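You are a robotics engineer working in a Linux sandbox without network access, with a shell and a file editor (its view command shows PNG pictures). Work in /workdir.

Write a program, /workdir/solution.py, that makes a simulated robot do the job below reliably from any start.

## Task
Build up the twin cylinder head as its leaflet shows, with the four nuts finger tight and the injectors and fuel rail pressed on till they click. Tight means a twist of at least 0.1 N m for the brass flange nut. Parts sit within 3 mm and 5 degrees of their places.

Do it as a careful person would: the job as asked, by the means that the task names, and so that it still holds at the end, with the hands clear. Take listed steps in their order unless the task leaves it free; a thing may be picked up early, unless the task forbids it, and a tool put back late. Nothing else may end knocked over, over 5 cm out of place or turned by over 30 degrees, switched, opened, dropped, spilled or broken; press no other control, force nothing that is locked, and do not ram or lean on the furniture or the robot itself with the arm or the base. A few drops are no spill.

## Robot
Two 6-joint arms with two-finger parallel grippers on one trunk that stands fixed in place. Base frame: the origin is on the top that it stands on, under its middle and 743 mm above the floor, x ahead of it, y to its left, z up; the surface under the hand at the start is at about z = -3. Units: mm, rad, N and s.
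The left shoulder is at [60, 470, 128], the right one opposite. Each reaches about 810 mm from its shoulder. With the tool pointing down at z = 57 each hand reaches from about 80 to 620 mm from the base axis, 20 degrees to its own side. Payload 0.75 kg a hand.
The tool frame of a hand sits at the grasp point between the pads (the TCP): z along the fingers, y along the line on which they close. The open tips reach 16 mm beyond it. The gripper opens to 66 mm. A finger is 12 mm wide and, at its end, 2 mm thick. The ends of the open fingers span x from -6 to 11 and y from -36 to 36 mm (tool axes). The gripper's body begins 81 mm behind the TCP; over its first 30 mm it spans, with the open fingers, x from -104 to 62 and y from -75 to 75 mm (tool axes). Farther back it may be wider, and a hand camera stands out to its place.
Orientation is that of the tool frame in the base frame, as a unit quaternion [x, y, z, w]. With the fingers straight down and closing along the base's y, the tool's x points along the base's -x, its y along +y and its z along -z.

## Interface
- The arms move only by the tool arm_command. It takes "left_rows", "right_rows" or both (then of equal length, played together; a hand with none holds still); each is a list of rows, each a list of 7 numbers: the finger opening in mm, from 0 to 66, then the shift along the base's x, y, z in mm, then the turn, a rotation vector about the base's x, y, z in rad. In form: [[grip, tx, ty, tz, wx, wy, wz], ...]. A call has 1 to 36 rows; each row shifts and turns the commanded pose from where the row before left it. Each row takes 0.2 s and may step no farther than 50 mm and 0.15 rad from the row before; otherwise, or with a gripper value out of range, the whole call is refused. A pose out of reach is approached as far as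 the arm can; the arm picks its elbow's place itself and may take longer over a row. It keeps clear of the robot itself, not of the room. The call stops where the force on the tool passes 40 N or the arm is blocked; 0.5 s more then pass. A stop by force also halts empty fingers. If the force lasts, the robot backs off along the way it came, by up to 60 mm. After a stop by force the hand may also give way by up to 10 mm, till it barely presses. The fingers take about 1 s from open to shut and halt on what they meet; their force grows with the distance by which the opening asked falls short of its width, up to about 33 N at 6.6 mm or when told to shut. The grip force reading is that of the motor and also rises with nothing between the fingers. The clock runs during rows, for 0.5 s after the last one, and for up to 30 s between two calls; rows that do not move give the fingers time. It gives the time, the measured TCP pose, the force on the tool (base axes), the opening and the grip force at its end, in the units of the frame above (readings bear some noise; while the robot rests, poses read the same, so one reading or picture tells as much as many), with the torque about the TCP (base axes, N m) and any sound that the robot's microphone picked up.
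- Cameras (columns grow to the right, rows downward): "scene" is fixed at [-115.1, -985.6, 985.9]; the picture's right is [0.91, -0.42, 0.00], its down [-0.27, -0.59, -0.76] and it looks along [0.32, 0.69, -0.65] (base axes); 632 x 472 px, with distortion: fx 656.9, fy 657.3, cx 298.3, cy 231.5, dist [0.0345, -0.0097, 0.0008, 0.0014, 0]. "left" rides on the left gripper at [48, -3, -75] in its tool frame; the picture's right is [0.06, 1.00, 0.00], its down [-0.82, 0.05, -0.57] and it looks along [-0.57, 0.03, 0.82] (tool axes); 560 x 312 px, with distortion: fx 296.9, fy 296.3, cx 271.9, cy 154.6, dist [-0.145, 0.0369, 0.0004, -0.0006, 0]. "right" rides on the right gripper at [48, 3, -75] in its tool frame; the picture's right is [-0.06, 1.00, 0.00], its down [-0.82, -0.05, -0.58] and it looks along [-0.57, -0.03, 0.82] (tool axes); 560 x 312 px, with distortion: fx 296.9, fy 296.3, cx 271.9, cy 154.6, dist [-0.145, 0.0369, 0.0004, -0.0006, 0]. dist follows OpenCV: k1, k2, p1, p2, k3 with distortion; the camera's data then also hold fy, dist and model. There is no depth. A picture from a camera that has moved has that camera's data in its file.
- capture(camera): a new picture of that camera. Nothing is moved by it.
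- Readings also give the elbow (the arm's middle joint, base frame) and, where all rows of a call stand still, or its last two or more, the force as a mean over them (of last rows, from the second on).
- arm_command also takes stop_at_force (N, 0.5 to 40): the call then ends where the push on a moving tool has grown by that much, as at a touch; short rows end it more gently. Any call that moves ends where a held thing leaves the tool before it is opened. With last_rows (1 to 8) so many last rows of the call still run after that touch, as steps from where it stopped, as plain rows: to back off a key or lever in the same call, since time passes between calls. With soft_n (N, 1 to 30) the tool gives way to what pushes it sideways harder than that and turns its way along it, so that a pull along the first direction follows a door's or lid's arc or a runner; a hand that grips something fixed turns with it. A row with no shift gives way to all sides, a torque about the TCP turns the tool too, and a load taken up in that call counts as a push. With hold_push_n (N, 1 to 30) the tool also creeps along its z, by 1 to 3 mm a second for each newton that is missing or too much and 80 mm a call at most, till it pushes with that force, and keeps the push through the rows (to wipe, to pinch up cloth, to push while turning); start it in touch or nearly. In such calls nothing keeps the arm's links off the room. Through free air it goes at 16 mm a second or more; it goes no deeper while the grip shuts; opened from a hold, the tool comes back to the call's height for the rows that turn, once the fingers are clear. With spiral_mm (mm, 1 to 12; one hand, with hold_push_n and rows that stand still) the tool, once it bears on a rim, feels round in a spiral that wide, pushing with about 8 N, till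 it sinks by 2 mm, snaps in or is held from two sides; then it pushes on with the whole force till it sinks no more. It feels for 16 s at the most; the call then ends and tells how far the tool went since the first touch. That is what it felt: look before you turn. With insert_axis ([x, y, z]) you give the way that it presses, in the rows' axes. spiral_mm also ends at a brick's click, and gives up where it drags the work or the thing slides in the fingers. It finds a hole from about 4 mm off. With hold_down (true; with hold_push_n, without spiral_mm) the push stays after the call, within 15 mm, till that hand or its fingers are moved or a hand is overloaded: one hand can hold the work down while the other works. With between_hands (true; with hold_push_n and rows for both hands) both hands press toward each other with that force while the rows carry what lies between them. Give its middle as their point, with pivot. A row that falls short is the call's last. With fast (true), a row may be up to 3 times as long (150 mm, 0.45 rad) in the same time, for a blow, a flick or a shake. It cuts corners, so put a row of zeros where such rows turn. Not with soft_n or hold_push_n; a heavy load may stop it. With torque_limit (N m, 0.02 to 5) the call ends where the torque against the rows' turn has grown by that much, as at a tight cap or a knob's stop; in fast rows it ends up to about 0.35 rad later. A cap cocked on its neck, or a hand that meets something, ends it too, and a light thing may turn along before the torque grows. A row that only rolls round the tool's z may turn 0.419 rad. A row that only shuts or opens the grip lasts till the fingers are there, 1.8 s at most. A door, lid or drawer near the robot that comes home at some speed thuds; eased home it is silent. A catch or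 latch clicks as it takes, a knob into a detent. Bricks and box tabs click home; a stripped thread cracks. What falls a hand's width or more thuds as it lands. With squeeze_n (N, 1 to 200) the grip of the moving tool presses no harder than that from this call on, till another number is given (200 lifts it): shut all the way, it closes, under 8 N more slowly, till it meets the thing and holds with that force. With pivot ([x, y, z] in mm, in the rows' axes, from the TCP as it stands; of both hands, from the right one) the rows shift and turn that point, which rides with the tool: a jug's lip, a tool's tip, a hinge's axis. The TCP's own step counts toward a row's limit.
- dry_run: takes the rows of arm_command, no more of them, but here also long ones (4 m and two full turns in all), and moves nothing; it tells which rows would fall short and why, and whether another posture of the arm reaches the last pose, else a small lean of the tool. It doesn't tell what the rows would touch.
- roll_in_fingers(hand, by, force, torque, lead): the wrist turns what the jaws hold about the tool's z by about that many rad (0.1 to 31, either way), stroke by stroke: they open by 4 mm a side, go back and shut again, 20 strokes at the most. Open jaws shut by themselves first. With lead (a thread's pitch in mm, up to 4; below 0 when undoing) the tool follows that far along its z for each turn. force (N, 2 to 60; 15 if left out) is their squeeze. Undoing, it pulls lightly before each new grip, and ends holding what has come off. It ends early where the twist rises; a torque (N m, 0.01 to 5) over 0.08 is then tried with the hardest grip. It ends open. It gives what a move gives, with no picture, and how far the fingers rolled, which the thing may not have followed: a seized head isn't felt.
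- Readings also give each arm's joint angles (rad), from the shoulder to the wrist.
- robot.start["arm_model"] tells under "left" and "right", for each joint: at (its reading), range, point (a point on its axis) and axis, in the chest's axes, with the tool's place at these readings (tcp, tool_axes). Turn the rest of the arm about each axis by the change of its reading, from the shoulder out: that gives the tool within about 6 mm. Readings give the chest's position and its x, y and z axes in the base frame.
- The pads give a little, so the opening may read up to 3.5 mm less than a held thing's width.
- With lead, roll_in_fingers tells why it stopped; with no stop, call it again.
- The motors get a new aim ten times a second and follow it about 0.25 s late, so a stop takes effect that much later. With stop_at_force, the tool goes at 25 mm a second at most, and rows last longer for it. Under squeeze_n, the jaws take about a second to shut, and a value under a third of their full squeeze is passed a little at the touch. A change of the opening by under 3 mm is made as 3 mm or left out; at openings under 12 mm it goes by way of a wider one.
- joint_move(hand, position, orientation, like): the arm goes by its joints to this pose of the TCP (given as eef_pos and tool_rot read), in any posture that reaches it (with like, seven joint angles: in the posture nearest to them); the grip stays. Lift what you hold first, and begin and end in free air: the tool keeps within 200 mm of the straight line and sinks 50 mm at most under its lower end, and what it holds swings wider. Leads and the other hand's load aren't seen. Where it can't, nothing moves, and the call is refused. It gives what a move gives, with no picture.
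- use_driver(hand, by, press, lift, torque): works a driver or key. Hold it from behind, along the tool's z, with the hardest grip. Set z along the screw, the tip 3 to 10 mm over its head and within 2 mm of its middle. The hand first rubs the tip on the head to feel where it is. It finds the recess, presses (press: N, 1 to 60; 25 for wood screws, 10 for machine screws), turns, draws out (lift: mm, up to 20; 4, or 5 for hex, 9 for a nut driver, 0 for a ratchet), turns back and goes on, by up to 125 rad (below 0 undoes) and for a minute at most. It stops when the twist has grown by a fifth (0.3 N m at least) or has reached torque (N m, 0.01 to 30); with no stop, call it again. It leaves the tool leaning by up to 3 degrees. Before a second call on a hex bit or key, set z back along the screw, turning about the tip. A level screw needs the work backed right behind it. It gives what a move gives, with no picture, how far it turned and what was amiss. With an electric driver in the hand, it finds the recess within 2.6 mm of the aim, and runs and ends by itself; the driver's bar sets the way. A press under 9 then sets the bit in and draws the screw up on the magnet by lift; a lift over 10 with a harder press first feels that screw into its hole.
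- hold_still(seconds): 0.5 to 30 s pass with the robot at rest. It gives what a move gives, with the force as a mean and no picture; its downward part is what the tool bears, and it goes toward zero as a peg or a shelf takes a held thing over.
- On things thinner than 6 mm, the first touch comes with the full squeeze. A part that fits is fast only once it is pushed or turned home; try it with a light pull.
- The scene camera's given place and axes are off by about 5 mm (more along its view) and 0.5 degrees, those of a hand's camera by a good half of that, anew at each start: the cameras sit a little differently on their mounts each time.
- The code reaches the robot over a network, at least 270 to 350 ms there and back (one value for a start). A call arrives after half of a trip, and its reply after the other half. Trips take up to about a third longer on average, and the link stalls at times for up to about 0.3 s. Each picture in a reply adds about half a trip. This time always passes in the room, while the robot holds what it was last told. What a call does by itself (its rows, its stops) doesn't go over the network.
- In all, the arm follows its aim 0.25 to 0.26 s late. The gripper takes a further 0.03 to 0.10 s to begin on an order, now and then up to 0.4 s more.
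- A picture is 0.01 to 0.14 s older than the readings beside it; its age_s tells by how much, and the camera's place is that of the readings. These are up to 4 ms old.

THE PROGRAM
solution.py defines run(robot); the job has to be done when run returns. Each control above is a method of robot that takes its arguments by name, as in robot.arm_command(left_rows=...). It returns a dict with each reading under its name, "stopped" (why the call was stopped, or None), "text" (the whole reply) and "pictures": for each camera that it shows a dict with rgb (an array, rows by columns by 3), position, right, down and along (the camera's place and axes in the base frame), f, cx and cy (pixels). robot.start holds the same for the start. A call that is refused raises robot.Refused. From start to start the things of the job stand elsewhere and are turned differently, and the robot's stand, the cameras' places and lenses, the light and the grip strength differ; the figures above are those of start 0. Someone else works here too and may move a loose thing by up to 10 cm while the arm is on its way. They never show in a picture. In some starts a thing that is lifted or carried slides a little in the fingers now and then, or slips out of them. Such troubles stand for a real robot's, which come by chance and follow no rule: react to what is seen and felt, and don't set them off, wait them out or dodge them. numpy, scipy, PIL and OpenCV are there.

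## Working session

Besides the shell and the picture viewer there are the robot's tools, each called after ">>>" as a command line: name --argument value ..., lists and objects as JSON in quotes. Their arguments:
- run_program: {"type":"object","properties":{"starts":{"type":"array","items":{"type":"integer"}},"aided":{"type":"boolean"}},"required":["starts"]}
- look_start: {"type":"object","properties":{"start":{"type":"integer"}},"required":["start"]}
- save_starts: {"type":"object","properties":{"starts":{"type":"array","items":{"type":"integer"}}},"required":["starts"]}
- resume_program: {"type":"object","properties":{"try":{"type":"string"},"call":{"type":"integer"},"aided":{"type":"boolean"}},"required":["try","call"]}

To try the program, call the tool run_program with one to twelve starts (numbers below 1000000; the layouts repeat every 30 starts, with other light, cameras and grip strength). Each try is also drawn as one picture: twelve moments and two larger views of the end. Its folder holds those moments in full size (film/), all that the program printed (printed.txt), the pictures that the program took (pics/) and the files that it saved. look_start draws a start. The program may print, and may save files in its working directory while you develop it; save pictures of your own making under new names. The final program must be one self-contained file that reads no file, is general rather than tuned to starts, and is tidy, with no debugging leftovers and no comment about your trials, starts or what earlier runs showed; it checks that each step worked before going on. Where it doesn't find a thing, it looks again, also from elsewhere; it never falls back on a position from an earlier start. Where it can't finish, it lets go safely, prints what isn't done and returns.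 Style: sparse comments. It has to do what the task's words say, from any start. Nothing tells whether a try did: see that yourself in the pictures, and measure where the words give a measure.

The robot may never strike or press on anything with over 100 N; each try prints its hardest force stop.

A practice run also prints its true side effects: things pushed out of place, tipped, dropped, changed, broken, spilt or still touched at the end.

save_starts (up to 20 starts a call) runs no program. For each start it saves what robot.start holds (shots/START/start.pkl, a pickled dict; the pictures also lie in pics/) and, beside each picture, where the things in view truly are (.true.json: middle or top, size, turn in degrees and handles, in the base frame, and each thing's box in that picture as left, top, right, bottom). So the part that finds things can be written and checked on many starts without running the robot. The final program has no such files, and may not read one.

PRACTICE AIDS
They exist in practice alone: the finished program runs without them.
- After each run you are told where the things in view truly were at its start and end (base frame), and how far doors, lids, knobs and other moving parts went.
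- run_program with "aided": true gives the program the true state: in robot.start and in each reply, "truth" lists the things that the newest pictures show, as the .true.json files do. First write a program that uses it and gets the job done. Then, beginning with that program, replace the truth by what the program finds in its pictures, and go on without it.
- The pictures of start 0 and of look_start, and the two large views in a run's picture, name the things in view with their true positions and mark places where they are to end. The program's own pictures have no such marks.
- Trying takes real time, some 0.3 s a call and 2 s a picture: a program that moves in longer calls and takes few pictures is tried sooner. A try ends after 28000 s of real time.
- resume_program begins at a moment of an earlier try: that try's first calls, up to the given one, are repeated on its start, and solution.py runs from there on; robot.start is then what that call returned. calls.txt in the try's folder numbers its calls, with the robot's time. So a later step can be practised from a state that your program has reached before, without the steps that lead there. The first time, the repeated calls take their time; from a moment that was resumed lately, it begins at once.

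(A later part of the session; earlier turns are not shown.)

```bash
cd /workdir && cat src/a_geom.py src/c_arm.py
```

```text
"""Builds up the twin cylinder head: tappets, camshaft, caps, nuts, injectors and fuel rail."""
import collections
import contextlib
import copy
import functools
import itertools

import cv2
import numpy as np
from scipy.spatial import ConvexHull
from scipy.spatial.transform import Rotation

# ---------------------------------------------------------------- geometry

EX, EY, EZ = np.eye(3)


def turn(axis, angle):
    """Pose turned about coordinate axis 0, 1 or 2."""
    T = np.eye(4)
    i, j = (axis + 1) % 3, (axis + 2) % 3
    T[i, i] = T[j, j] = np.cos(angle)
    T[j, i] = np.sin(angle)
    T[i, j] = -T[j, i]
    return T


def shift(x=0.0, y=0.0, z=0.0):
    T = np.eye(4)
    T[:3, 3] = x, y, z
    return T


def spin(rotvec):
    T = np.eye(4)
    T[:3, :3] = cv2.Rodrigues(np.asarray(rotvec, float))[0]
    return T


def inv(T):
    out = np.eye(4)
    out[:3, :3] = T[:3, :3].T
    out[:3, 3] = -T[:3, 3] @ T[:3, :3]
    return out


def apply(T, points):
    return np.asarray(points, float) @ T[:3, :3].T + T[:3, 3]


def norm(v):
    return np.linalg.norm(v, axis=-1)


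def unit(v):
    return v / (np.linalg.norm(v, axis=-1, keepdims=True) + 1e-12)


def between(A, B):
    """Shift and rotation vector, in base axes, that lead from pose A to pose B."""
    return np.r_[B[:3, 3] - A[:3, 3], Rotation.from_matrix(B[:3, :3] @ A[:3, :3].T).as_rotvec()]


def alike(A, B, distance, angle):
    step = between(A, B)
    return norm(step[:3]) < distance and norm(step[3:]) < angle


def moved(T, step):
    out = spin(step[3:]) @ T
    out[:3, 3] = T[:3, 3] + step[:3]
    return out


def ring(radius, count, z=0.0):
    a = np.arange(count) * 2 * np.pi / count
    return np.c_[radius * np.cos(a), radius * np.sin(a), np.full(count, z)]


def grid(*axes):
    return np.stack(np.meshgrid(*axes, indexing="ij"), -1).reshape(-1, len(axes)).astype(float)


DOWN = turn(1, np.pi)

# ---------------------------------------------------------------- kinematics

SIDE = {"left": -1.0, "right": 1.0}
UPPER_ARM, ELBOW_OFFSET, FOREARM, HAND = 300.0, 59.55, 300.0, 199.8
JOINT_LOW = np.array([-2.0, -1.3, 0.45, -2.9, 0.25, -3.0])
JOINT_HIGH = np.array([1.9, 1.19, 2.75, 2.9, 2.16, 3.0])
JOINT_MID = np.array([0.8, 0.4, 1.1, 0.0, 1.6, 0.0])
SHOULDER_TORQUE = 10.7
TIP_X, TIP_Z, OPEN = 3.0, 16.0, 66.0
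# The robot keeps these balls (middle in the tool's frame, radius) off these points (from the shoulder).
HAND_BALLS = np.array([[3, 23, 4, 87], [3, -23, 4, 87], [0, 31, -76, 116], [0, -31, -76, 116]])
FOOT_CORNERS = np.array([[36.5, 24.5, -71], [36.5, -24.5, -71], [-22, 37, -69], [-22, -37, -69]])


def joint_high(q):
    """Upper limits of the joints; stretched out, an arm must stop short of the trunk."""
    reach = ELBOW_OFFSET * np.cos(q[..., 1]) + UPPER_ARM * np.sin(q[..., 1]) + FOREARM * np.sin(q[..., 1] + q[..., 2])
    return JOINT_HIGH - np.multiply.outer(np.interp(reach, (330, 420), (0, 0.34)), np.eye(6)[0])


class Kinematics:
    """One arm: the model that its readings follow, and the true one as far as it is calibrated."""

    def __init__(self, hand, chest, mount):
        self.side = SIDE[hand]
        self.shoulder = np.array([60.0, -470.0 * self.side, chest[2]])
        self.mount = mount
        self.mat = np.float32([95, 105, 90])  # the mat's colour to this arm's camera
        x, y, z = self.shoulder
        # kind (shift, turn, joint), axis, nominal value or joint number, spread of its error
        self.chain = [
            ("s", 0, x, 1.0), ("s", 1, y, 1.0), ("s", 2, z, 1.0), ("t", 0, 0, .004), ("t", 1, 0, .004),
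            ("j", 2, 0, .04), ("t", 0, 0, .004),
            ("j", 1, 1, .015), ("s", 0, ELBOW_OFFSET, 0.5), ("s", 1, 0, 0.5), ("s", 2, UPPER_ARM, 0.7),
            ("t", 0, 0, .003), ("t", 2, 0, .003),
            ("j", 1, 2, .015), ("t", 0, 0, .003), ("s", 2, FOREARM, 0.7),
            ("j", 2, 3, .04), ("t", 0, 0, .004),
            ("j", 1, 4, .04), ("t", 0, 0, .005), ("s", 0, 0, 0.3), ("s", 1, 0, 0.3), ("s", 2, HAND, 1.0),
            ("j", 2, 5, .04)]
        self.tool_at = len(self.chain)
        self.chain += [("s", a, 0, 2.0) for a in range(3)] + [("t", a, 0, .004) for a in range(3)]
        # After the chain's errors come each joint's gain error and its sag under gravity.
        self.spread = np.r_[[c[3] for c in self.chain], [.004] * 6, [1e-5, .006, .005, .001, .0015, 1e-5]]
        self.error = np.zeros(len(self.spread))
        self.joint_rows = [i for i, c in enumerate(self.chain) if c[0] == "j"]

    def frames(self, q):
        """Elbow, wrist and tool as the readings have them."""
        s = self.side
        elbow = shift(*self.shoulder) @ turn(2, s * q[0]) @ turn(1, q[1]) @ shift(ELBOW_OFFSET, 0, UPPER_ARM)
        wrist = elbow @ turn(1, q[2]) @ shift(z=FOREARM)
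        return elbow, wrist, wrist @ turn(2, s * q[3]) @ turn(1, q[4]) @ turn(2, s * q[5]) @ shift(z=HAND)

    def read_pose(self, q):
        return self.frames(q)[2]

    def read_joints(self, T):
        """Joint readings for one pose as read, or for many."""
        x, y, z = np.moveaxis(T[..., :3, 3] - HAND * T[..., :3, 2] - self.shoulder, -1, 0)
        upper, crank = np.hypot(ELBOW_OFFSET, UPPER_ARM), np.arctan2(ELBOW_OFFSET, UPPER_ARM)
        c = np.clip((x * x + y * y + z * z - upper ** 2 - FOREARM ** 2) / (2 * upper * FOREARM), -0.84, 0.97)
        bend, heading = np.arccos(c), np.arctan2(y, x)
        lift = np.arctan2(np.hypot(x, y), z) - np.arctan2(FOREARM * np.sin(bend), upper + FOREARM * c)
        M = Rotation.from_euler("zy", -np.stack([heading, lift + bend], -1)).as_matrix() @ T[..., :3, :3]
        s = self.side
        return np.stack([s * heading, lift - crank, bend + crank, s * np.arctan2(M[..., 1, 2], M[..., 0, 2]),
                         np.arccos(np.clip(M[..., 2, 2], -1, 1)), s * np.arctan2(M[..., 2, 1], -M[..., 2, 0])], -1)

    def hemmed(self, q):
        """A cost that grows as the hand comes near the arm's own foot."""
        points = apply(self.read_pose(q), HAND_BALLS[:, :3]) - self.shoulder
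        return max(10 - (norm(points[:, None] - FOOT_CORNERS) - HAND_BALLS[:, 3:]).min(), 0) ** 2 / 4

    def lifted(self, T):
        """A pose over this one, and farther from the arm's foot where that is close."""
        way = (T[:3, 3] - self.shoulder) * [1, 1, 0]
        return shift(*30 * EZ + np.clip(200 - norm(way), 0, 35) * unit(way)) @ T

    def strain(self, T):
        """How awkward each of these true poses is; infinite where it is out of reach."""
        q = self.read_joints(T) - self.error[self.joint_rows]
        room = (np.minimum(q - JOINT_LOW, joint_high(q) - q) / [0.1, 0.1, 0.3, 1.2, 0.3, 0.3]).min(-1)
        stretch = np.maximum(0.9 - q[..., 2], 0)  # a nearly straight arm holds its height badly
        return np.where(room > 0.1, 3 * np.maximum(1 - room, 0) ** 2 + 30 * stretch ** 2, np.inf)

    def overload(self, T, weight):
        """By how many N m the shoulder is too weak to lift a weight at each of these true poses."""
        lift = self.read_joints(T)[..., 1]
        elbow = ELBOW_OFFSET * np.cos(lift) + UPPER_ARM * np.sin(lift)
        tool, wrist = (norm(T[..., :2, 3] - back * T[..., :2, 2] - self.shoulder[:2]) for back in (0, HAND))
        torque = (0.5 * tool + 1.1 * wrist + 0.9 * elbow) / 120 + weight * tool / 1000
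        return np.maximum(torque - SHOULDER_TORQUE, 0) * (weight > 0)

    def loads(self, q):
        """Each joint's load under gravity, near 1 with the arm stretched out."""
        elbow, wrist, tool = self.frames(np.r_[0, q[1:]])
        e, w = elbow[0, 3] - self.shoulder[0], wrist[0, 3] - self.shoulder[0]
        g = w + 100 * tool[0, 2]
        pull = np.array([-tool[1, 2], tool[0, 2], 0])
        return np.array([0, (g + .6 * w + .9 * e) / 900, (g + .6 * w - 1.6 * e) / 480, self.side * wrist[:3, 2] @ pull,
                         (wrist @ turn(2, self.side * q[3]))[:3, 1] @ pull, 0])

    def true_poses(self, q, twists=False):
        """True tool and camera; on request also how the camera moves with each error."""
        n, load = len(self.chain), self.loads(q)
        true_q = q + self.error[n:n + 6] * (q - JOINT_MID) + self.error[n + 6:] * load
        T, ways, origins = np.eye(4), np.zeros((n, 3)), np.zeros((n, 3))
        for i, (kind, axis, value, _) in enumerate(self.chain):
            if i == self.tool_at:
                tool, T = T, T @ shift(*self.mount[:3, 3])
            sign = self.side if kind == "j" and axis == 2 else 1.0
            amount = sign * ((true_q[value] if kind == "j" else value) + self.error[i])
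            ways[i], origins[i] = sign * T[:3, axis], T[:3, 3]
            T = shift(*(amount * ways[i])) @ T if kind == "s" else T @ turn(axis, amount)
        camera = T @ shift(*-self.mount[:3, 3]) @ self.mount
        if not twists:
            return tool, camera
        slides = np.array([[c[0] == "s"] for c in self.chain])
        tw = np.where(slides, np.c_[ways, 0 * ways], np.c_[np.cross(origins, ways), ways])
        joints = tw[self.joint_rows]
        return tool, camera, np.vstack([tw, joints * (q - JOINT_MID)[:, None], joints * load[:, None]])

    def true_pose(self, q):
        return self.true_poses(q)[0]

    def solve(self, T, rounds=4):
        """Joint readings at which the tool truly has pose T, or comes near it."""
        aim = T
        for _ in range(rounds):
            q = self.read_joints(aim)
            aim = T @ inv(self.true_pose(q)) @ self.read_pose(q)
        q = self.read_joints(aim)
        return np.clip(q, JOINT_LOW, joint_high(q))

    def raised(self, q, height, reach):
        """The same posture with the tool at least so high and the wrist no farther out than reach."""
        _, wrist, tool = self.frames(q)
        rise = max(height - tool[2, 3], 0)
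        x, y, z = wrist[:3, 3] - self.shoulder
        inward = max(1 - min(reach, np.sqrt(max(590 ** 2 - (z + rise) ** 2, 0))) / np.hypot(x, y), 0)
        change = self.read_joints(shift(-inward * x, -inward * y, rise) @ tool) - q
        q = q + (change + np.pi) % (2 * np.pi) - np.pi
        return np.clip(q, JOINT_LOW, joint_high(q))

    def jacobian(self, q):
        here = self.read_pose(q)
        return np.array([between(here, self.read_pose(q + 1e-5 * e)) for e in np.eye(6)]).T / 1e-5


# ---------------------------------------------------------------- moving an arm

JOINT_STIFFNESS = np.array([240, 265, 227, 50, 42, 15]) * 1e3  # N mm per rad
JOINT_SAG = np.array([0, 25, 4, 10, 4, 0]) * 1e-3
PAYLOAD_SAG = np.array([0, 3.4, 1.7, 0, 1.5, 0]) * 1e-3  # per N
ENCODER_STEP = 1.53e-3


class Setback(Exception):
    """A step didn't work."""


class Slip(Setback):
    """What was held has left the fingers."""


class Gone(Setback):
    """A part isn't where it was thought to be."""


class Arm:
    def __init__(self, robot, hand):
        self.robot, self.hand = robot, hand
        start = robot.start
        tool = shift(*start[hand + "_eef_pos"])
        tool[:3, :3] = Rotation.from_quat(start[hand + "_tool_rot"]).as_matrix()
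        self.kin = Kinematics(hand, start["chest position"], inv(tool) @ camera_pose(start["pictures"][hand]))
        self.clicks = 0
        self.note(start)
        self.aim = self.q.copy()  # where the joints would rest without friction
        self.grip, self.payload = OPEN, 0.0

    def note(self, reply):
        self.q = np.delete(reply[self.hand + "_joint angles"], 2)
        self.gap = reply[self.hand + "_finger_gap"]
        self.clicks += str(reply.get("heard")).count("snap")
        return reply

    @property
    def pose(self):
        return self.kin.true_pose(self.q)

    def friction(self, q):
        """How far each joint trails its aim."""
        return np.array([1.4, 7.5 + (10.5 + 1.25 * self.payload) * self.kin.loads(q)[1], 7, 1.3, 3, 1.3]) * 1e-3

    def sag(self, q):
        return (JOINT_SAG + self.payload * PAYLOAD_SAG) * self.kin.loads(q)

    def bear(self, payload):
        self.aim += (payload - self.payload) * PAYLOAD_SAG * self.kin.loads(self.aim)
        self.payload = payload

    def command(self, aim):
        return self.kin.read_pose(aim - self.sag(aim))

    def send(self, aims, grip=None, **options):
        """Play these aims of the motors, one a row."""
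        self.grip = self.grip if grip is None else float(np.clip(grip, 0, OPEN))
        rows, last = [], self.command(self.aim)
        for aim in aims:
            pose = self.command(aim)
            step = between(last, pose)
            pieces = int(max(norm(step[:3]) / 49, norm(step[3:]) / 0.148)) + 1
            rows += [[self.grip, *(step / pieces).tolist()]] * pieces
            last = pose
        return self.play(rows, aims[-1], **options)

    def play(self, rows, aim, **options):
        """Run rows that end at this aim; tells why they were stopped, if so."""
        for i in range(0, len(rows), 36):
            reply = self.note(self.robot.arm_command(**{self.hand + "_rows": rows[i:i + 36]}, **options))
            stopped = reply["stopped"] or next((key for key in reply if "out of reach" in key), None)
            if stopped:
                self.aim = self.q + 0.35 * self.sag(self.q)
                if "left the tool" in stopped:
                    raise Slip("it slipped out of the fingers")
                return stopped
        self.aim = aim.copy()

    def follow(self, path, grip=None, free=True, **options):
        """Go through these joint readings, leading each joint by its friction."""
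        aims, at, way = [], self.q.copy(), np.zeros(6)
        turned = self.q.copy()
        for q in path:
            moves = np.abs(q - at) > 0.6 * ENCODER_STEP
            turned = np.where(moves & (np.sign(q - at) != way), at, turned)
            way = np.where(moves, np.sign(q - at), way)
            if not aims and len(path) > 1:
                aims.append(np.where(way, at + way * self.friction(at), self.aim))
            at = np.where(moves | (np.sign(q - at) == way), q, at)
            aims.append(np.where(way, at + way * self.friction(q), self.aim))
        stopped = self.send(aims, grip, **options)
        if free and stopped:
            raise Setback("the arm was blocked")
        if free:
            slid = way * (self.q - turned) > 1.5 * ENCODER_STEP
            slid |= way * (self.aim - self.q) > self.friction(self.q)
            surprise = slid * (self.q + way * self.friction(self.q) - self.aim)
            self.aim += surprise * (0.55 if norm(self.kin.jacobian(self.q)[:3] @ surprise) < 2.5 else 0.9)

    def solve(self, goal):
        """Joint readings for a true pose; where the shoulder is too weak to rise, the tool tilts a little instead."""
        q = self.kin.solve(goal)
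        if q[1] < self.q[1] and self.kin.overload(goal, self.payload) > 0.35:
            slope = self.kin.jacobian(q) * np.repeat([1, 20], 3)[:, None]
            others = np.linalg.lstsq(np.delete(slope, 1, 1), -slope[:, 1], rcond=None)[0]
            q += np.insert(others, 1, 1) * min(self.q[1] - q[1], 0.06)
        return q

    def glide(self, goal, stride=15.0, grip=None, free=True):
        """Go to a true pose along a straight line."""
        start = self.pose
        step = between(start, goal)
        count = int(max(norm(step[:3]), 200 * norm(step[3:])) / stride) + 1
        path = [self.solve(moved(start, step * (i + 1) / count)) for i in range(count)]
        if np.abs(np.diff([self.q] + path, axis=0)).max() > 1:
            raise Setback("the wrist is at its limit")
        self.follow(path + path[-1:], grip, free)

    def swing(self, stops, pace=1.0):
        """Joint readings along even turns of all joints from stop to stop."""
        path = []
        for start, goal in zip([self.q] + stops, stops):
            poses = [self.kin.read_pose(q) for q in np.linspace(start, goal, 5)]
            steps = np.array([between(a, b) for a, b in zip(poses, poses[1:])])
            rows = 4 * max(norm(steps[:, :3]).max() / 44, norm(steps[:, 3:]).max() / 0.14) / pace
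            if rows > 0.05:
                count = int(rows) + 1
                path += [start + share / count * (goal - start) for share in np.r_[np.arange(count) + 0.5, count]]
        return path + stops[-1:]

    def settle(self, goal, within=0.6, level=1.0):
        """Creep up to a true pose in free air."""
        q = self.solve(goal)
        for attempt in range(5):
            miss = between(self.pose, goal) / (1 + 0.12 * attempt)
            if norm(miss[:2]) < within and abs(miss[2]) < level and norm(miss[3:]) < 0.015:
                break
            self.follow([q])

    def aim_for(self, force):
        strain = self.kin.jacobian(self.q)[:3].T @ force / JOINT_STIFFNESS
        return self.q + strain + np.clip(strain / 0.002, -1, 1) * self.friction(self.q)

    def press(self, force):
        """Bear on what the tool touches with this force; tells why it was stopped, if so."""
        goal = self.aim_for(force)
        return self.send(list(np.linspace(self.aim, goal, 4)[1:]) + [goal] * 2)

    def stir(self, down, aside):
        """Bear down lightly while pushing to all sides in turn."""
        pushes = np.vstack([ring(share * aside, 10, -down) for share in (0.4, 0.7, 1)] + [-down * EZ] * 2)
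        self.send([self.aim_for(force) for force in pushes])

    def relax(self):
        self.send([self.q])

    def twist(self, angle, feed=0.0, stride=0.41, **options):
        """Roll about the tool's axis while sinking by feed; tells why it was stopped, if so."""
        count = int(abs(angle) / stride) + 1
        sink = np.linalg.solve(self.kin.jacobian(self.q), [0, 0, -feed, 0, 0, 0])
        row = [self.grip, 0.0, 0.0, -feed / count, *(self.command(self.aim)[:3, 2] * angle / count).tolist()]
        return self.play([row] * count, self.aim + sink + np.eye(6)[5] * self.kin.side * angle, **options)

    def set_grip(self, grip):
        self.send([self.aim], grip)

    def look(self):
        return Picture(self.robot.capture(camera=self.hand)["pictures"][self.hand], self.kin, self.gap)

    def posture(self, point, roll=0.0, lean=0.0, sway=0.0):
        """Tool pointing down at a point, leaned away from the shoulder and sideways, and rolled."""
        way = point[:2] - self.kin.shoulder[:2]
        return (shift(*point) @ turn(2, np.arctan2(way[1], way[0])) @ turn(1, -lean) @ turn(0, sway) @ DOWN
                @ turn(2, self.kin.side * roll))

    def around(self, heading, reach, z):
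        """A point by its place round the shoulder; headings count toward the other arm."""
        return np.r_[self.kin.shoulder[:2] + reach * np.array([np.cos(heading), self.kin.side * np.sin(heading)]), z]

    def view(self, posture, distance, slant=0.36):
        """Draw a posture back till its point lies in the clear part of the hand's picture."""
        return posture @ shift(*-(self.kin.mount[:3, 3] + distance * np.array([-np.sin(slant), 0, np.cos(slant)])))
```

```bash
cd /workdir && cat src/b_pic.py
```

```text
# ---------------------------------------------------------------- pictures

STEEL, DARK, BRASS, GREEN, RED, ANY, MAT = range(7)
WAYS = 8


def camera_pose(data):
    T = shift(*data["position"])
    T[:3, :3] = Rotation.from_matrix(np.array([data["right"], data["down"], data["along"]]).T).as_matrix()
    return T


def finger_sections(gap):
    """Corners of one finger (on the +y side) in sections from its tip to its root."""
    sections = [(TIP_Z, -2.5, 8.5, 0.0, 1.0), (-20, -13, 19, 1.5, 13), (-48, -23, 27, 3, 22),
                (-58, -26, 33, 4, 25), (-68, -28, 35, 5, 25), (-80, -25, 25, 5, 25)]
    return np.array([grid([x0, x1], [gap / 2 + y0, gap / 2 + y1], [z]) for z, x0, x1, y0, y1 in sections])


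def sample(image, uv):
    flat = np.asarray(uv, np.float32).reshape(-1, 1, 2)
    parts = [cv2.remap(image, flat[i:i + 30000], None, cv2.INTER_LINEAR) for i in range(0, len(flat), 30000)]
    return np.concatenate(parts).reshape(np.shape(uv)[:-1] + image.shape[2:])


def ramp(values, start, end):
    return np.clip((values - start) / (end - start), 0, 1)


class Picture:
    heeded = 1  # a mask of the pixels in which to look for things

    def __init__(self, data, kin=None, gap=OPEN):
        self.rgb = np.asarray(data["rgb"], np.uint8)
        self.focal = np.array([data["f"], data.get("fy", data["f"])])
        self.centre = np.array([data["cx"], data["cy"]])
        self.dist = np.array(data.get("dist", np.zeros(5)), float)
        self.kin, self.gap = kin, gap
        self.camera, self.tool = camera_pose(data), None
        self.marks = []
        self.clear = np.ones(self.rgb.shape[:2], np.uint8)
        if kin:
            self.q = kin.read_joints(self.camera @ inv(kin.mount))
            self.slack = np.zeros(6)
            self.update()
            self.mask_fingers()

    def update(self):
        self.tool, self.camera = self.kin.true_poses(self.q + self.slack)

    def mask_fingers(self):
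        self.clear[:] = 0
        self.clear[1:-1, 1:-1] = 1
        corners = finger_sections(self.gap)[:5]
        fine = np.concatenate([np.linspace(a, b, 4) for a, b in zip(corners, corners[1:])])
        for side in (1, -1):
            uv = self.project(apply(self.tool, fine * [1, side, 1]))
            for a, b in zip(uv, uv[1:]):
                cv2.fillConvexPoly(self.clear, cv2.convexHull(np.vstack([a, b]).round().astype(np.int32)), 0)
        self.clear = cv2.erode(self.clear, np.ones((3, 3)))

    @property
    @functools.lru_cache(4)
    def smooth(self):
        return cv2.GaussianBlur(self.rgb.astype(np.float32), (0, 0), 0.7)

    @property
    @functools.lru_cache(2)
    def grey(self):
        return self.smooth.mean(2)

    @property
    @functools.lru_cache(64)
    def tones(self):
        """Maps (0 to 255) of each tone, judged by how the colour differs from the mat's."""
        r, g, b = np.log((self.smooth + 10) / (self.kin.mat + 10)).transpose(2, 0, 1)
        warm, cold = cv2.blur(r - g, (3, 3)), cv2.blur(b - g, (3, 3))
        even = cv2.morphologyEx(cv2.blur(g, (2, 2)), cv2.MORPH_GRADIENT, np.ones((3, 3))) < 0.2
        mat = even & (abs(warm + 0.05) < 0.17) & (abs(cold) < 0.1) & (warm + cold < 0.17) & (abs(g + 0.25) < 0.65)
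        maps = [ramp(r, 0.15, 0.45) * ramp(b - g, -0.15, 0) * ramp(r - g, 0.6, 0.45) * ramp(r - g, -0.15, -0.05),
                ramp(g, 0, -0.4) * ramp(r - g, 0.6, 0.45),
                ramp(r - b, 0.15, 0.35) * ramp(b - g, -0.02, -0.12) * ramp(r - g, 0.75, 0.6) * ramp(r - g, -0.05, 0.05),
                ramp(g - np.maximum(r, b) - 0.2 * ramp(g, -0.2, -0.5), 0.05, 0.2),
                ramp(r - g, 0.35, 0.6), self.clear]
        mat = cv2.morphologyEx(mat * self.clear, cv2.MORPH_OPEN, np.ones((7, 7)))
        return (255 * np.r_[np.array(maps) * self.heeded, [mat]]).astype(np.uint8) * self.clear

    @property
    def eye(self):
        return self.camera[:3, 3]

    def pixels(self, local):
        x = local[..., :2] / np.maximum(local[..., 2:], 1e-3)
        r2 = np.minimum((x * x).sum(-1, keepdims=True), 2.5)
        k1, k2, p1, p2, k3 = self.dist
        skew = np.array([p2, p1])
        x = np.clip(x, -9, 9)
        x = x * (1 + r2 * (k1 + r2 * (k2 + r2 * k3)) + 2 * (x @ skew)[..., None]) + r2 * skew
        return x * self.focal + self.centre

    def project(self, points):
        return self.pixels((points - self.eye) @ self.camera[:3, :3])

    def rays(self, uv):
        x = ((np.asarray(uv, float) - self.centre) / self.focal).reshape(-1, 1, 2)
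        x = cv2.undistortPointsIter(x, np.eye(3), self.dist, None, None, (cv2.TERM_CRITERIA_COUNT, 12, 0))[:, 0]
        return (np.c_[x, np.ones(len(x))] @ self.camera[:3, :3].T).reshape(np.shape(uv)[:-1] + (3,))

    def hit(self, uv, z):
        """Where the rays through these pixels meet the level z."""
        rays = self.rays(uv)
        return self.eye + rays * (z - self.eye[2]) / np.minimum(rays[..., 2:], -1e-3)

    def sees(self, points):
        return sample(self.clear, self.project(points)) > 0.99

    def without(self, solids):
        """A copy in which what these solids cover is out of view."""
        picture, free = copy.copy(self), np.ones_like(self.clear)
        for solid in solids:
            if self.sees(solid).any():
                cv2.fillConvexPoly(free, cv2.convexHull(self.project(solid).astype(np.int32)), 0)
        picture.clear = self.clear * cv2.erode(free, np.ones((5, 5)))
        return picture

    def changes(self, earlier, level):
        """A copy that heeds only what has changed since an earlier picture from the same place."""
        picture, (height, width), near = copy.copy(self), self.clear.shape, np.ones((5, 5))
        uv = earlier.project(self.hit(np.dstack(np.meshgrid(range(width), range(height))), level))
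        now, then = np.log(self.smooth + 20), np.log(sample(earlier.smooth, uv) + 20)
        changed = np.maximum(now - cv2.dilate(then, near), cv2.erode(then, near) - now).max(2) > 0.15
        comparable = cv2.erode(self.clear * sample(earlier.clear, uv) * (self.tones[MAT] == 0), near)
        picture.heeded = cv2.dilate(changed * comparable, np.ones((7, 7)))
        return picture

    def dark_spots(self):
        """Pixel outlines of the round dark spots on light ground."""
        ground = cv2.morphologyEx(self.grey, cv2.MORPH_CLOSE, cv2.getStructuringElement(cv2.MORPH_ELLIPSE, (31, 31)))
        dark = ((self.grey < 0.62 * ground) & (ground > 50)).astype(np.uint8)
        spots = []
        for outline in cv2.findContours(dark, cv2.RETR_LIST, cv2.CHAIN_APPROX_NONE)[0]:
            area = cv2.contourArea(outline)
            if len(outline) >= 8 and 6 < area < 900:
                _, (a, b), _ = cv2.fitEllipse(outline)
                if area > 0.85 * np.pi * a * b / 4 and b < 3 * a:
                    spots.append(outline[:, 0].astype(float))
        return spots

    def hole_centre(self, T, radius, start=None):
        """Exact pixel of a dark disc's middle that should lie at pose T, or None if it isn't wholly seen."""
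        middle = self.project(T[:3, 3])
        circle = ring(1, 24)
        spokes = self.project(apply(T, circle * radius)) - middle
        if norm(spokes).min() < 1.8:
            return None
        uv = middle if start is None else start
        reach = np.linspace(0.45, 1.55, 34)
        basis = circle + EZ
        for _ in range(4):
            at = uv + spokes[:, None] * reach[:, None]
            values = sample(self.grey, at)
            rise = np.maximum(np.gradient(values, axis=1), 0) ** 3 + 1e-9
            edge = rise @ reach / rise.sum(1)
            fit = np.linalg.lstsq(basis, edge, rcond=None)[0]
            uv = uv + fit[0] * (spokes[0] - spokes[12]) / 2 + fit[1] * (spokes[6] - spokes[18]) / 2
        whole = sample(self.clear, at).min() > 0.99 and np.all(values[:, 0] < 0.8 * values[:, -1])
        return uv if whole and np.std(edge - basis @ fit) < 0.05 and abs(fit[2] - 1) < 0.17 else None


@functools.lru_cache(6)
def evidence(picture, slack):
    """Maps (0 to 255) of edges by their direction, then of the tones."""
    if slack > 1:
        maps = evidence(picture, 1).copy()
        for layer in maps[:WAYS]:
            layer[:] = cv2.blur(cv2.dilate(layer, np.ones((2 * slack - 1,) * 2)), (3, 3)) * picture.clear
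        return maps
    level = cv2.blur(picture.grey, (7, 7))[..., None] + 40
    gx, gy = (cv2.Sobel(picture.smooth, -1, i, 1 - i) / 8 / level for i in (1, 0))
    xx, xy, yy = (cv2.transform(a * b, np.ones((1, 3))) for a, b in ((gx, gx), (gx, gy), (gy, gy)))
    strength = np.sqrt(xx + yy) + 1e-6
    crest = ramp(strength / cv2.dilate(strength, np.ones((3, 3))), 0.35, 0.8) * ramp(strength, 0.02, 0.12)
    crest *= picture.heeded
    cos, sin = (xx - yy) / strength ** 2, 2 * xy / strength ** 2
    maps = [crest * ramp(float(c) * cos + float(s) * sin, 0.3, 0.8) for c, s, _ in ring(1, WAYS)]
    return np.concatenate([(255 * np.array(maps)).astype(np.uint8) * picture.clear, picture.tones])


def finger_tips(pictures):
    """Pixels of the two open fingertips, from pictures with different things behind them."""
    first = pictures[0]
    light = np.log(np.percentile([p.grey for p in pictures], 60, axis=0).astype(np.float32) + 10)
    tips = []
    for side in (1, -1):
        y = side * OPEN / 2
        tip = np.array([TIP_X, y, TIP_Z])
        corners = tip + [[-10.3, side * 0.7, -16], [-5.15, 0, 0], [5.15, 0, 0], [9.3, side * 5.6, -16]]
        uv = first.project(apply(first.tool, corners))
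        points = np.vstack([np.linspace(a, b, 12)[1:-1] for a, b in zip(uv, uv[1:])])
        normals = np.repeat(unit(np.diff(uv, axis=0))[:, ::-1] * [1, -1], 10, axis=0)
        normals *= np.sign(((points - uv.mean(0)) * normals).sum(1))[:, None]
        offset = np.zeros(2)
        for span, step, depth in ((26, 1.0, 2.0), (1.5, 0.1, 0.7)):
            tries = offset + grid(*[np.arange(-span, span + step / 2, step)] * 2)
            at = points + tries[:, None]
            image = light if step == 1.0 else np.exp(light)
            contrast = sample(image, at + depth * normals) - sample(image, at - depth * normals)
            offset = tries[np.sqrt(np.maximum(contrast, 0)).sum(1).argmax()]
        tips.append((tip, first.project(apply(first.tool, tip)) + offset))
    return tips


# ---------------------------------------------------------------- the head, and calibration on it
# Lengths of the head and its parts are for size 1 and are multiplied by the size seen.
# Head frame: origin in the middle of the deck, x away from the manifold, y toward the gear.

MARKS = np.vstack([grid([-37, 37], [-68, 0, 68], [0]), grid([-75], [-40, 40], [-35.7])])
MARK_RADII = np.array([4.55] * 6 + [7.3] * 2)
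DECK_HEIGHT = 80.5


class Head:
    """The head's pose and size, found together with the errors of both arms."""

    def __init__(self):
        self.state = None  # x, y, z, yaw, size
        self.pictures = []
        self.tips = {}

    @property
    def size(self):
        return self.state[4]

    @property
    def pose(self):
        return shift(*self.state[:3]) @ turn(2, self.state[3])

    @property
    def bench(self):
        return self.state[2] - DECK_HEIGHT * self.size

    def at(self, x=0.0, y=0.0, z=0.0):
        return self.pose @ shift(*(self.size * np.array([x, y, z])))

    def match(self, picture):
        """Look for the pattern of the deck's holes anywhere in a picture: (rough state, mark pixels)."""
        found = []
        for outline in picture.dark_spots():
            flat = picture.hit(outline, DECK_HEIGHT - 5)
            width = np.sqrt(cv2.contourArea(flat[:, :2].astype(np.float32)) / np.pi)
            if 2.3 < width < 8 and norm(flat[0] - picture.eye) < 600:
                found.append(outline.mean(0))
        if len(found) < 5:
            return None
        found = np.array(found)
        seen = np.array([picture.hit(found, DECK_HEIGHT - 5 + z)[:, :2] @ [1, 1j] for z in MARKS[:, 2]])
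        model = MARKS[:, :2] @ [1, 1j]
        best = (0, None, None, None)
        for i, k in itertools.combinations(range(6), 2):
            factor = (seen[0][:, None] - seen[0]) / (model[i] - model[k])
            for a, b in np.argwhere((np.abs(np.abs(factor) - 1) < 0.2) & (np.abs(np.angle(factor)) < 0.7)):
                origin = seen[0, a] - factor[a, b] * model[i]
                if self.state is not None and abs(origin - self.state[:2] @ [1, 1j]) > 34:
                    continue
                miss = np.abs((origin + factor[a, b] * model)[:, None] - seen)
                score = np.maximum(0, 1 - (miss.min(1) / 6) ** 2).sum()
                if score > best[0]:
                    best = (score, origin, factor[a, b], miss)
        score, origin, factor, miss = best
        if score < (5.2 if self.state is None else 4.2):
            return None
        state = np.array([origin.real, origin.imag, DECK_HEIGHT - 5, np.angle(factor), abs(factor)])
        return state, {m: found[miss[m].argmin()] for m in range(len(MARKS)) if miss[m].min() < 6}

    def observe(self, picture, search=False):
        """Measure the marks in a picture; without search only where they are expected."""
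        state, starts = self.state, dict.fromkeys(range(len(MARKS)))
        if search:
            state, starts = self.match(picture) or (state, {})
        marks = []
        for m, start in starts.items():
            T = shift(*state[:3]) @ turn(2, state[3]) @ shift(*(MARKS[m] * state[4]))
            uv = picture.hole_centre(T, MARK_RADII[m] * state[4], start)
            if uv is not None:
                marks.append((m, uv))
        if len(marks) < (4 if search else 1):
            return False
        picture.marks = marks
        if self.state is None:
            self.state = state
        if picture not in self.pictures:
            self.pictures.append(picture)
        return True

    def linearise(self, picture):
        """Pixel misses of a picture's marks, and how they change with the head's state and the arm's errors."""
        _, camera, twists = picture.kin.true_poses(picture.q, True)
        points = apply(self.pose, MARKS[[m for m, _ in picture.marks]] * self.size)
        local = apply(inv(camera), points)
        uv = picture.pixels(local)
        slope = np.stack([picture.pixels(local + 1e-3 * row) - uv for row in camera[:3, :3]], -1) / 1e-3
        offsets = points - self.state[:3]
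        by_head = np.stack(np.broadcast_arrays(EX, EY, EZ, np.cross(EZ, offsets), offsets / self.size), -1)
        by_arm = -(twists[:, :3] + np.cross(twists[:, 3:], points[:, None])).transpose(0, 2, 1)
        miss = np.array([seen for _, seen in picture.marks]) - uv
        return miss.ravel(), (slope @ by_head).reshape(-1, 5), (slope @ by_arm).reshape(-1, len(twists))

    def recheck(self, pictures):
        """Measure all marks where they are now expected, and forget pictures that don't agree with the rest."""
        for limit in 6, 3, 2:
            self.pictures = [p for p in self.pictures if np.median(np.abs(self.linearise(p)[0])) < limit]
            self.adjust(3)
            if limit == 3:
                for picture in pictures:
                    picture.update()
                    self.observe(picture)
        for picture in pictures:
            picture.update()
            picture.mask_fingers()

    def adjust(self, rounds=2):
        """Bundle adjustment over all pictures of the head."""
        kins = list(self.tips)
        n = len(kins[0].spread)
        spread = np.concatenate([[200, 200, 10, 1, 0.1]] + [k.spread for k in kins])
        for left in range(rounds - 1, -1, -1):
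            value = np.concatenate([[0, 0, self.bench + 5, 0, self.size - 1]] + [k.error for k in kins])
            normal, pull = np.diag(spread ** -2.0), -value / spread ** 2
            for picture in self.pictures:
                miss, by_head, by_arm = self.linearise(picture)
                cols = np.r_[0:5, 5 + n * kins.index(picture.kin) + np.arange(n)]
                joints = by_arm[:, picture.kin.joint_rows] * 6e-4  # the encoders' steps
                rest = miss
                for _ in range(2):
                    noise = 0.04 + np.repeat(norm(rest.reshape(-1, 2)) ** 2, 2) * 0.2 / 9 ** left
                    weight = np.linalg.inv(np.diag(noise) + joints @ joints.T)
                    rest = noise * (weight @ miss)
                picture.slack = np.clip(6e-4 * joints.T @ weight @ miss, -.002, .002)
                J = np.c_[by_head, by_arm]
                normal[np.ix_(cols, cols)] += J.T @ weight @ J
                pull[cols] += J.T @ weight @ miss
            for number, kin in enumerate(kins):
                picture, tips = self.tips[kin]
                tool, camera, twists = kin.true_poses(picture.q, True)
                cols = kin.tool_at + np.arange(6)
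                for tip, seen in tips:
                    point = apply(tool, tip)
                    uv = picture.pixels(apply(inv(camera), point))
                    drift = twists[cols, :3] + np.cross(twists[cols, 3:], point)
                    J = (picture.pixels(apply(inv(camera), point - 1e-5 * drift)) - uv).T / 1e-5
                    at = 5 + n * number + cols
                    normal[np.ix_(at, at)] += J.T @ J / 0.3 ** 2
                    pull[at] += J.T @ (seen - uv) / 0.3 ** 2
            step = spread * np.linalg.solve(normal * np.outer(spread, spread), pull * spread)
            self.state = self.state + step[:5]
            for number, kin in enumerate(kins):
                kin.error = kin.error + step[5 + n * number:][:n]
        for picture in self.pictures:
            picture.update()
```

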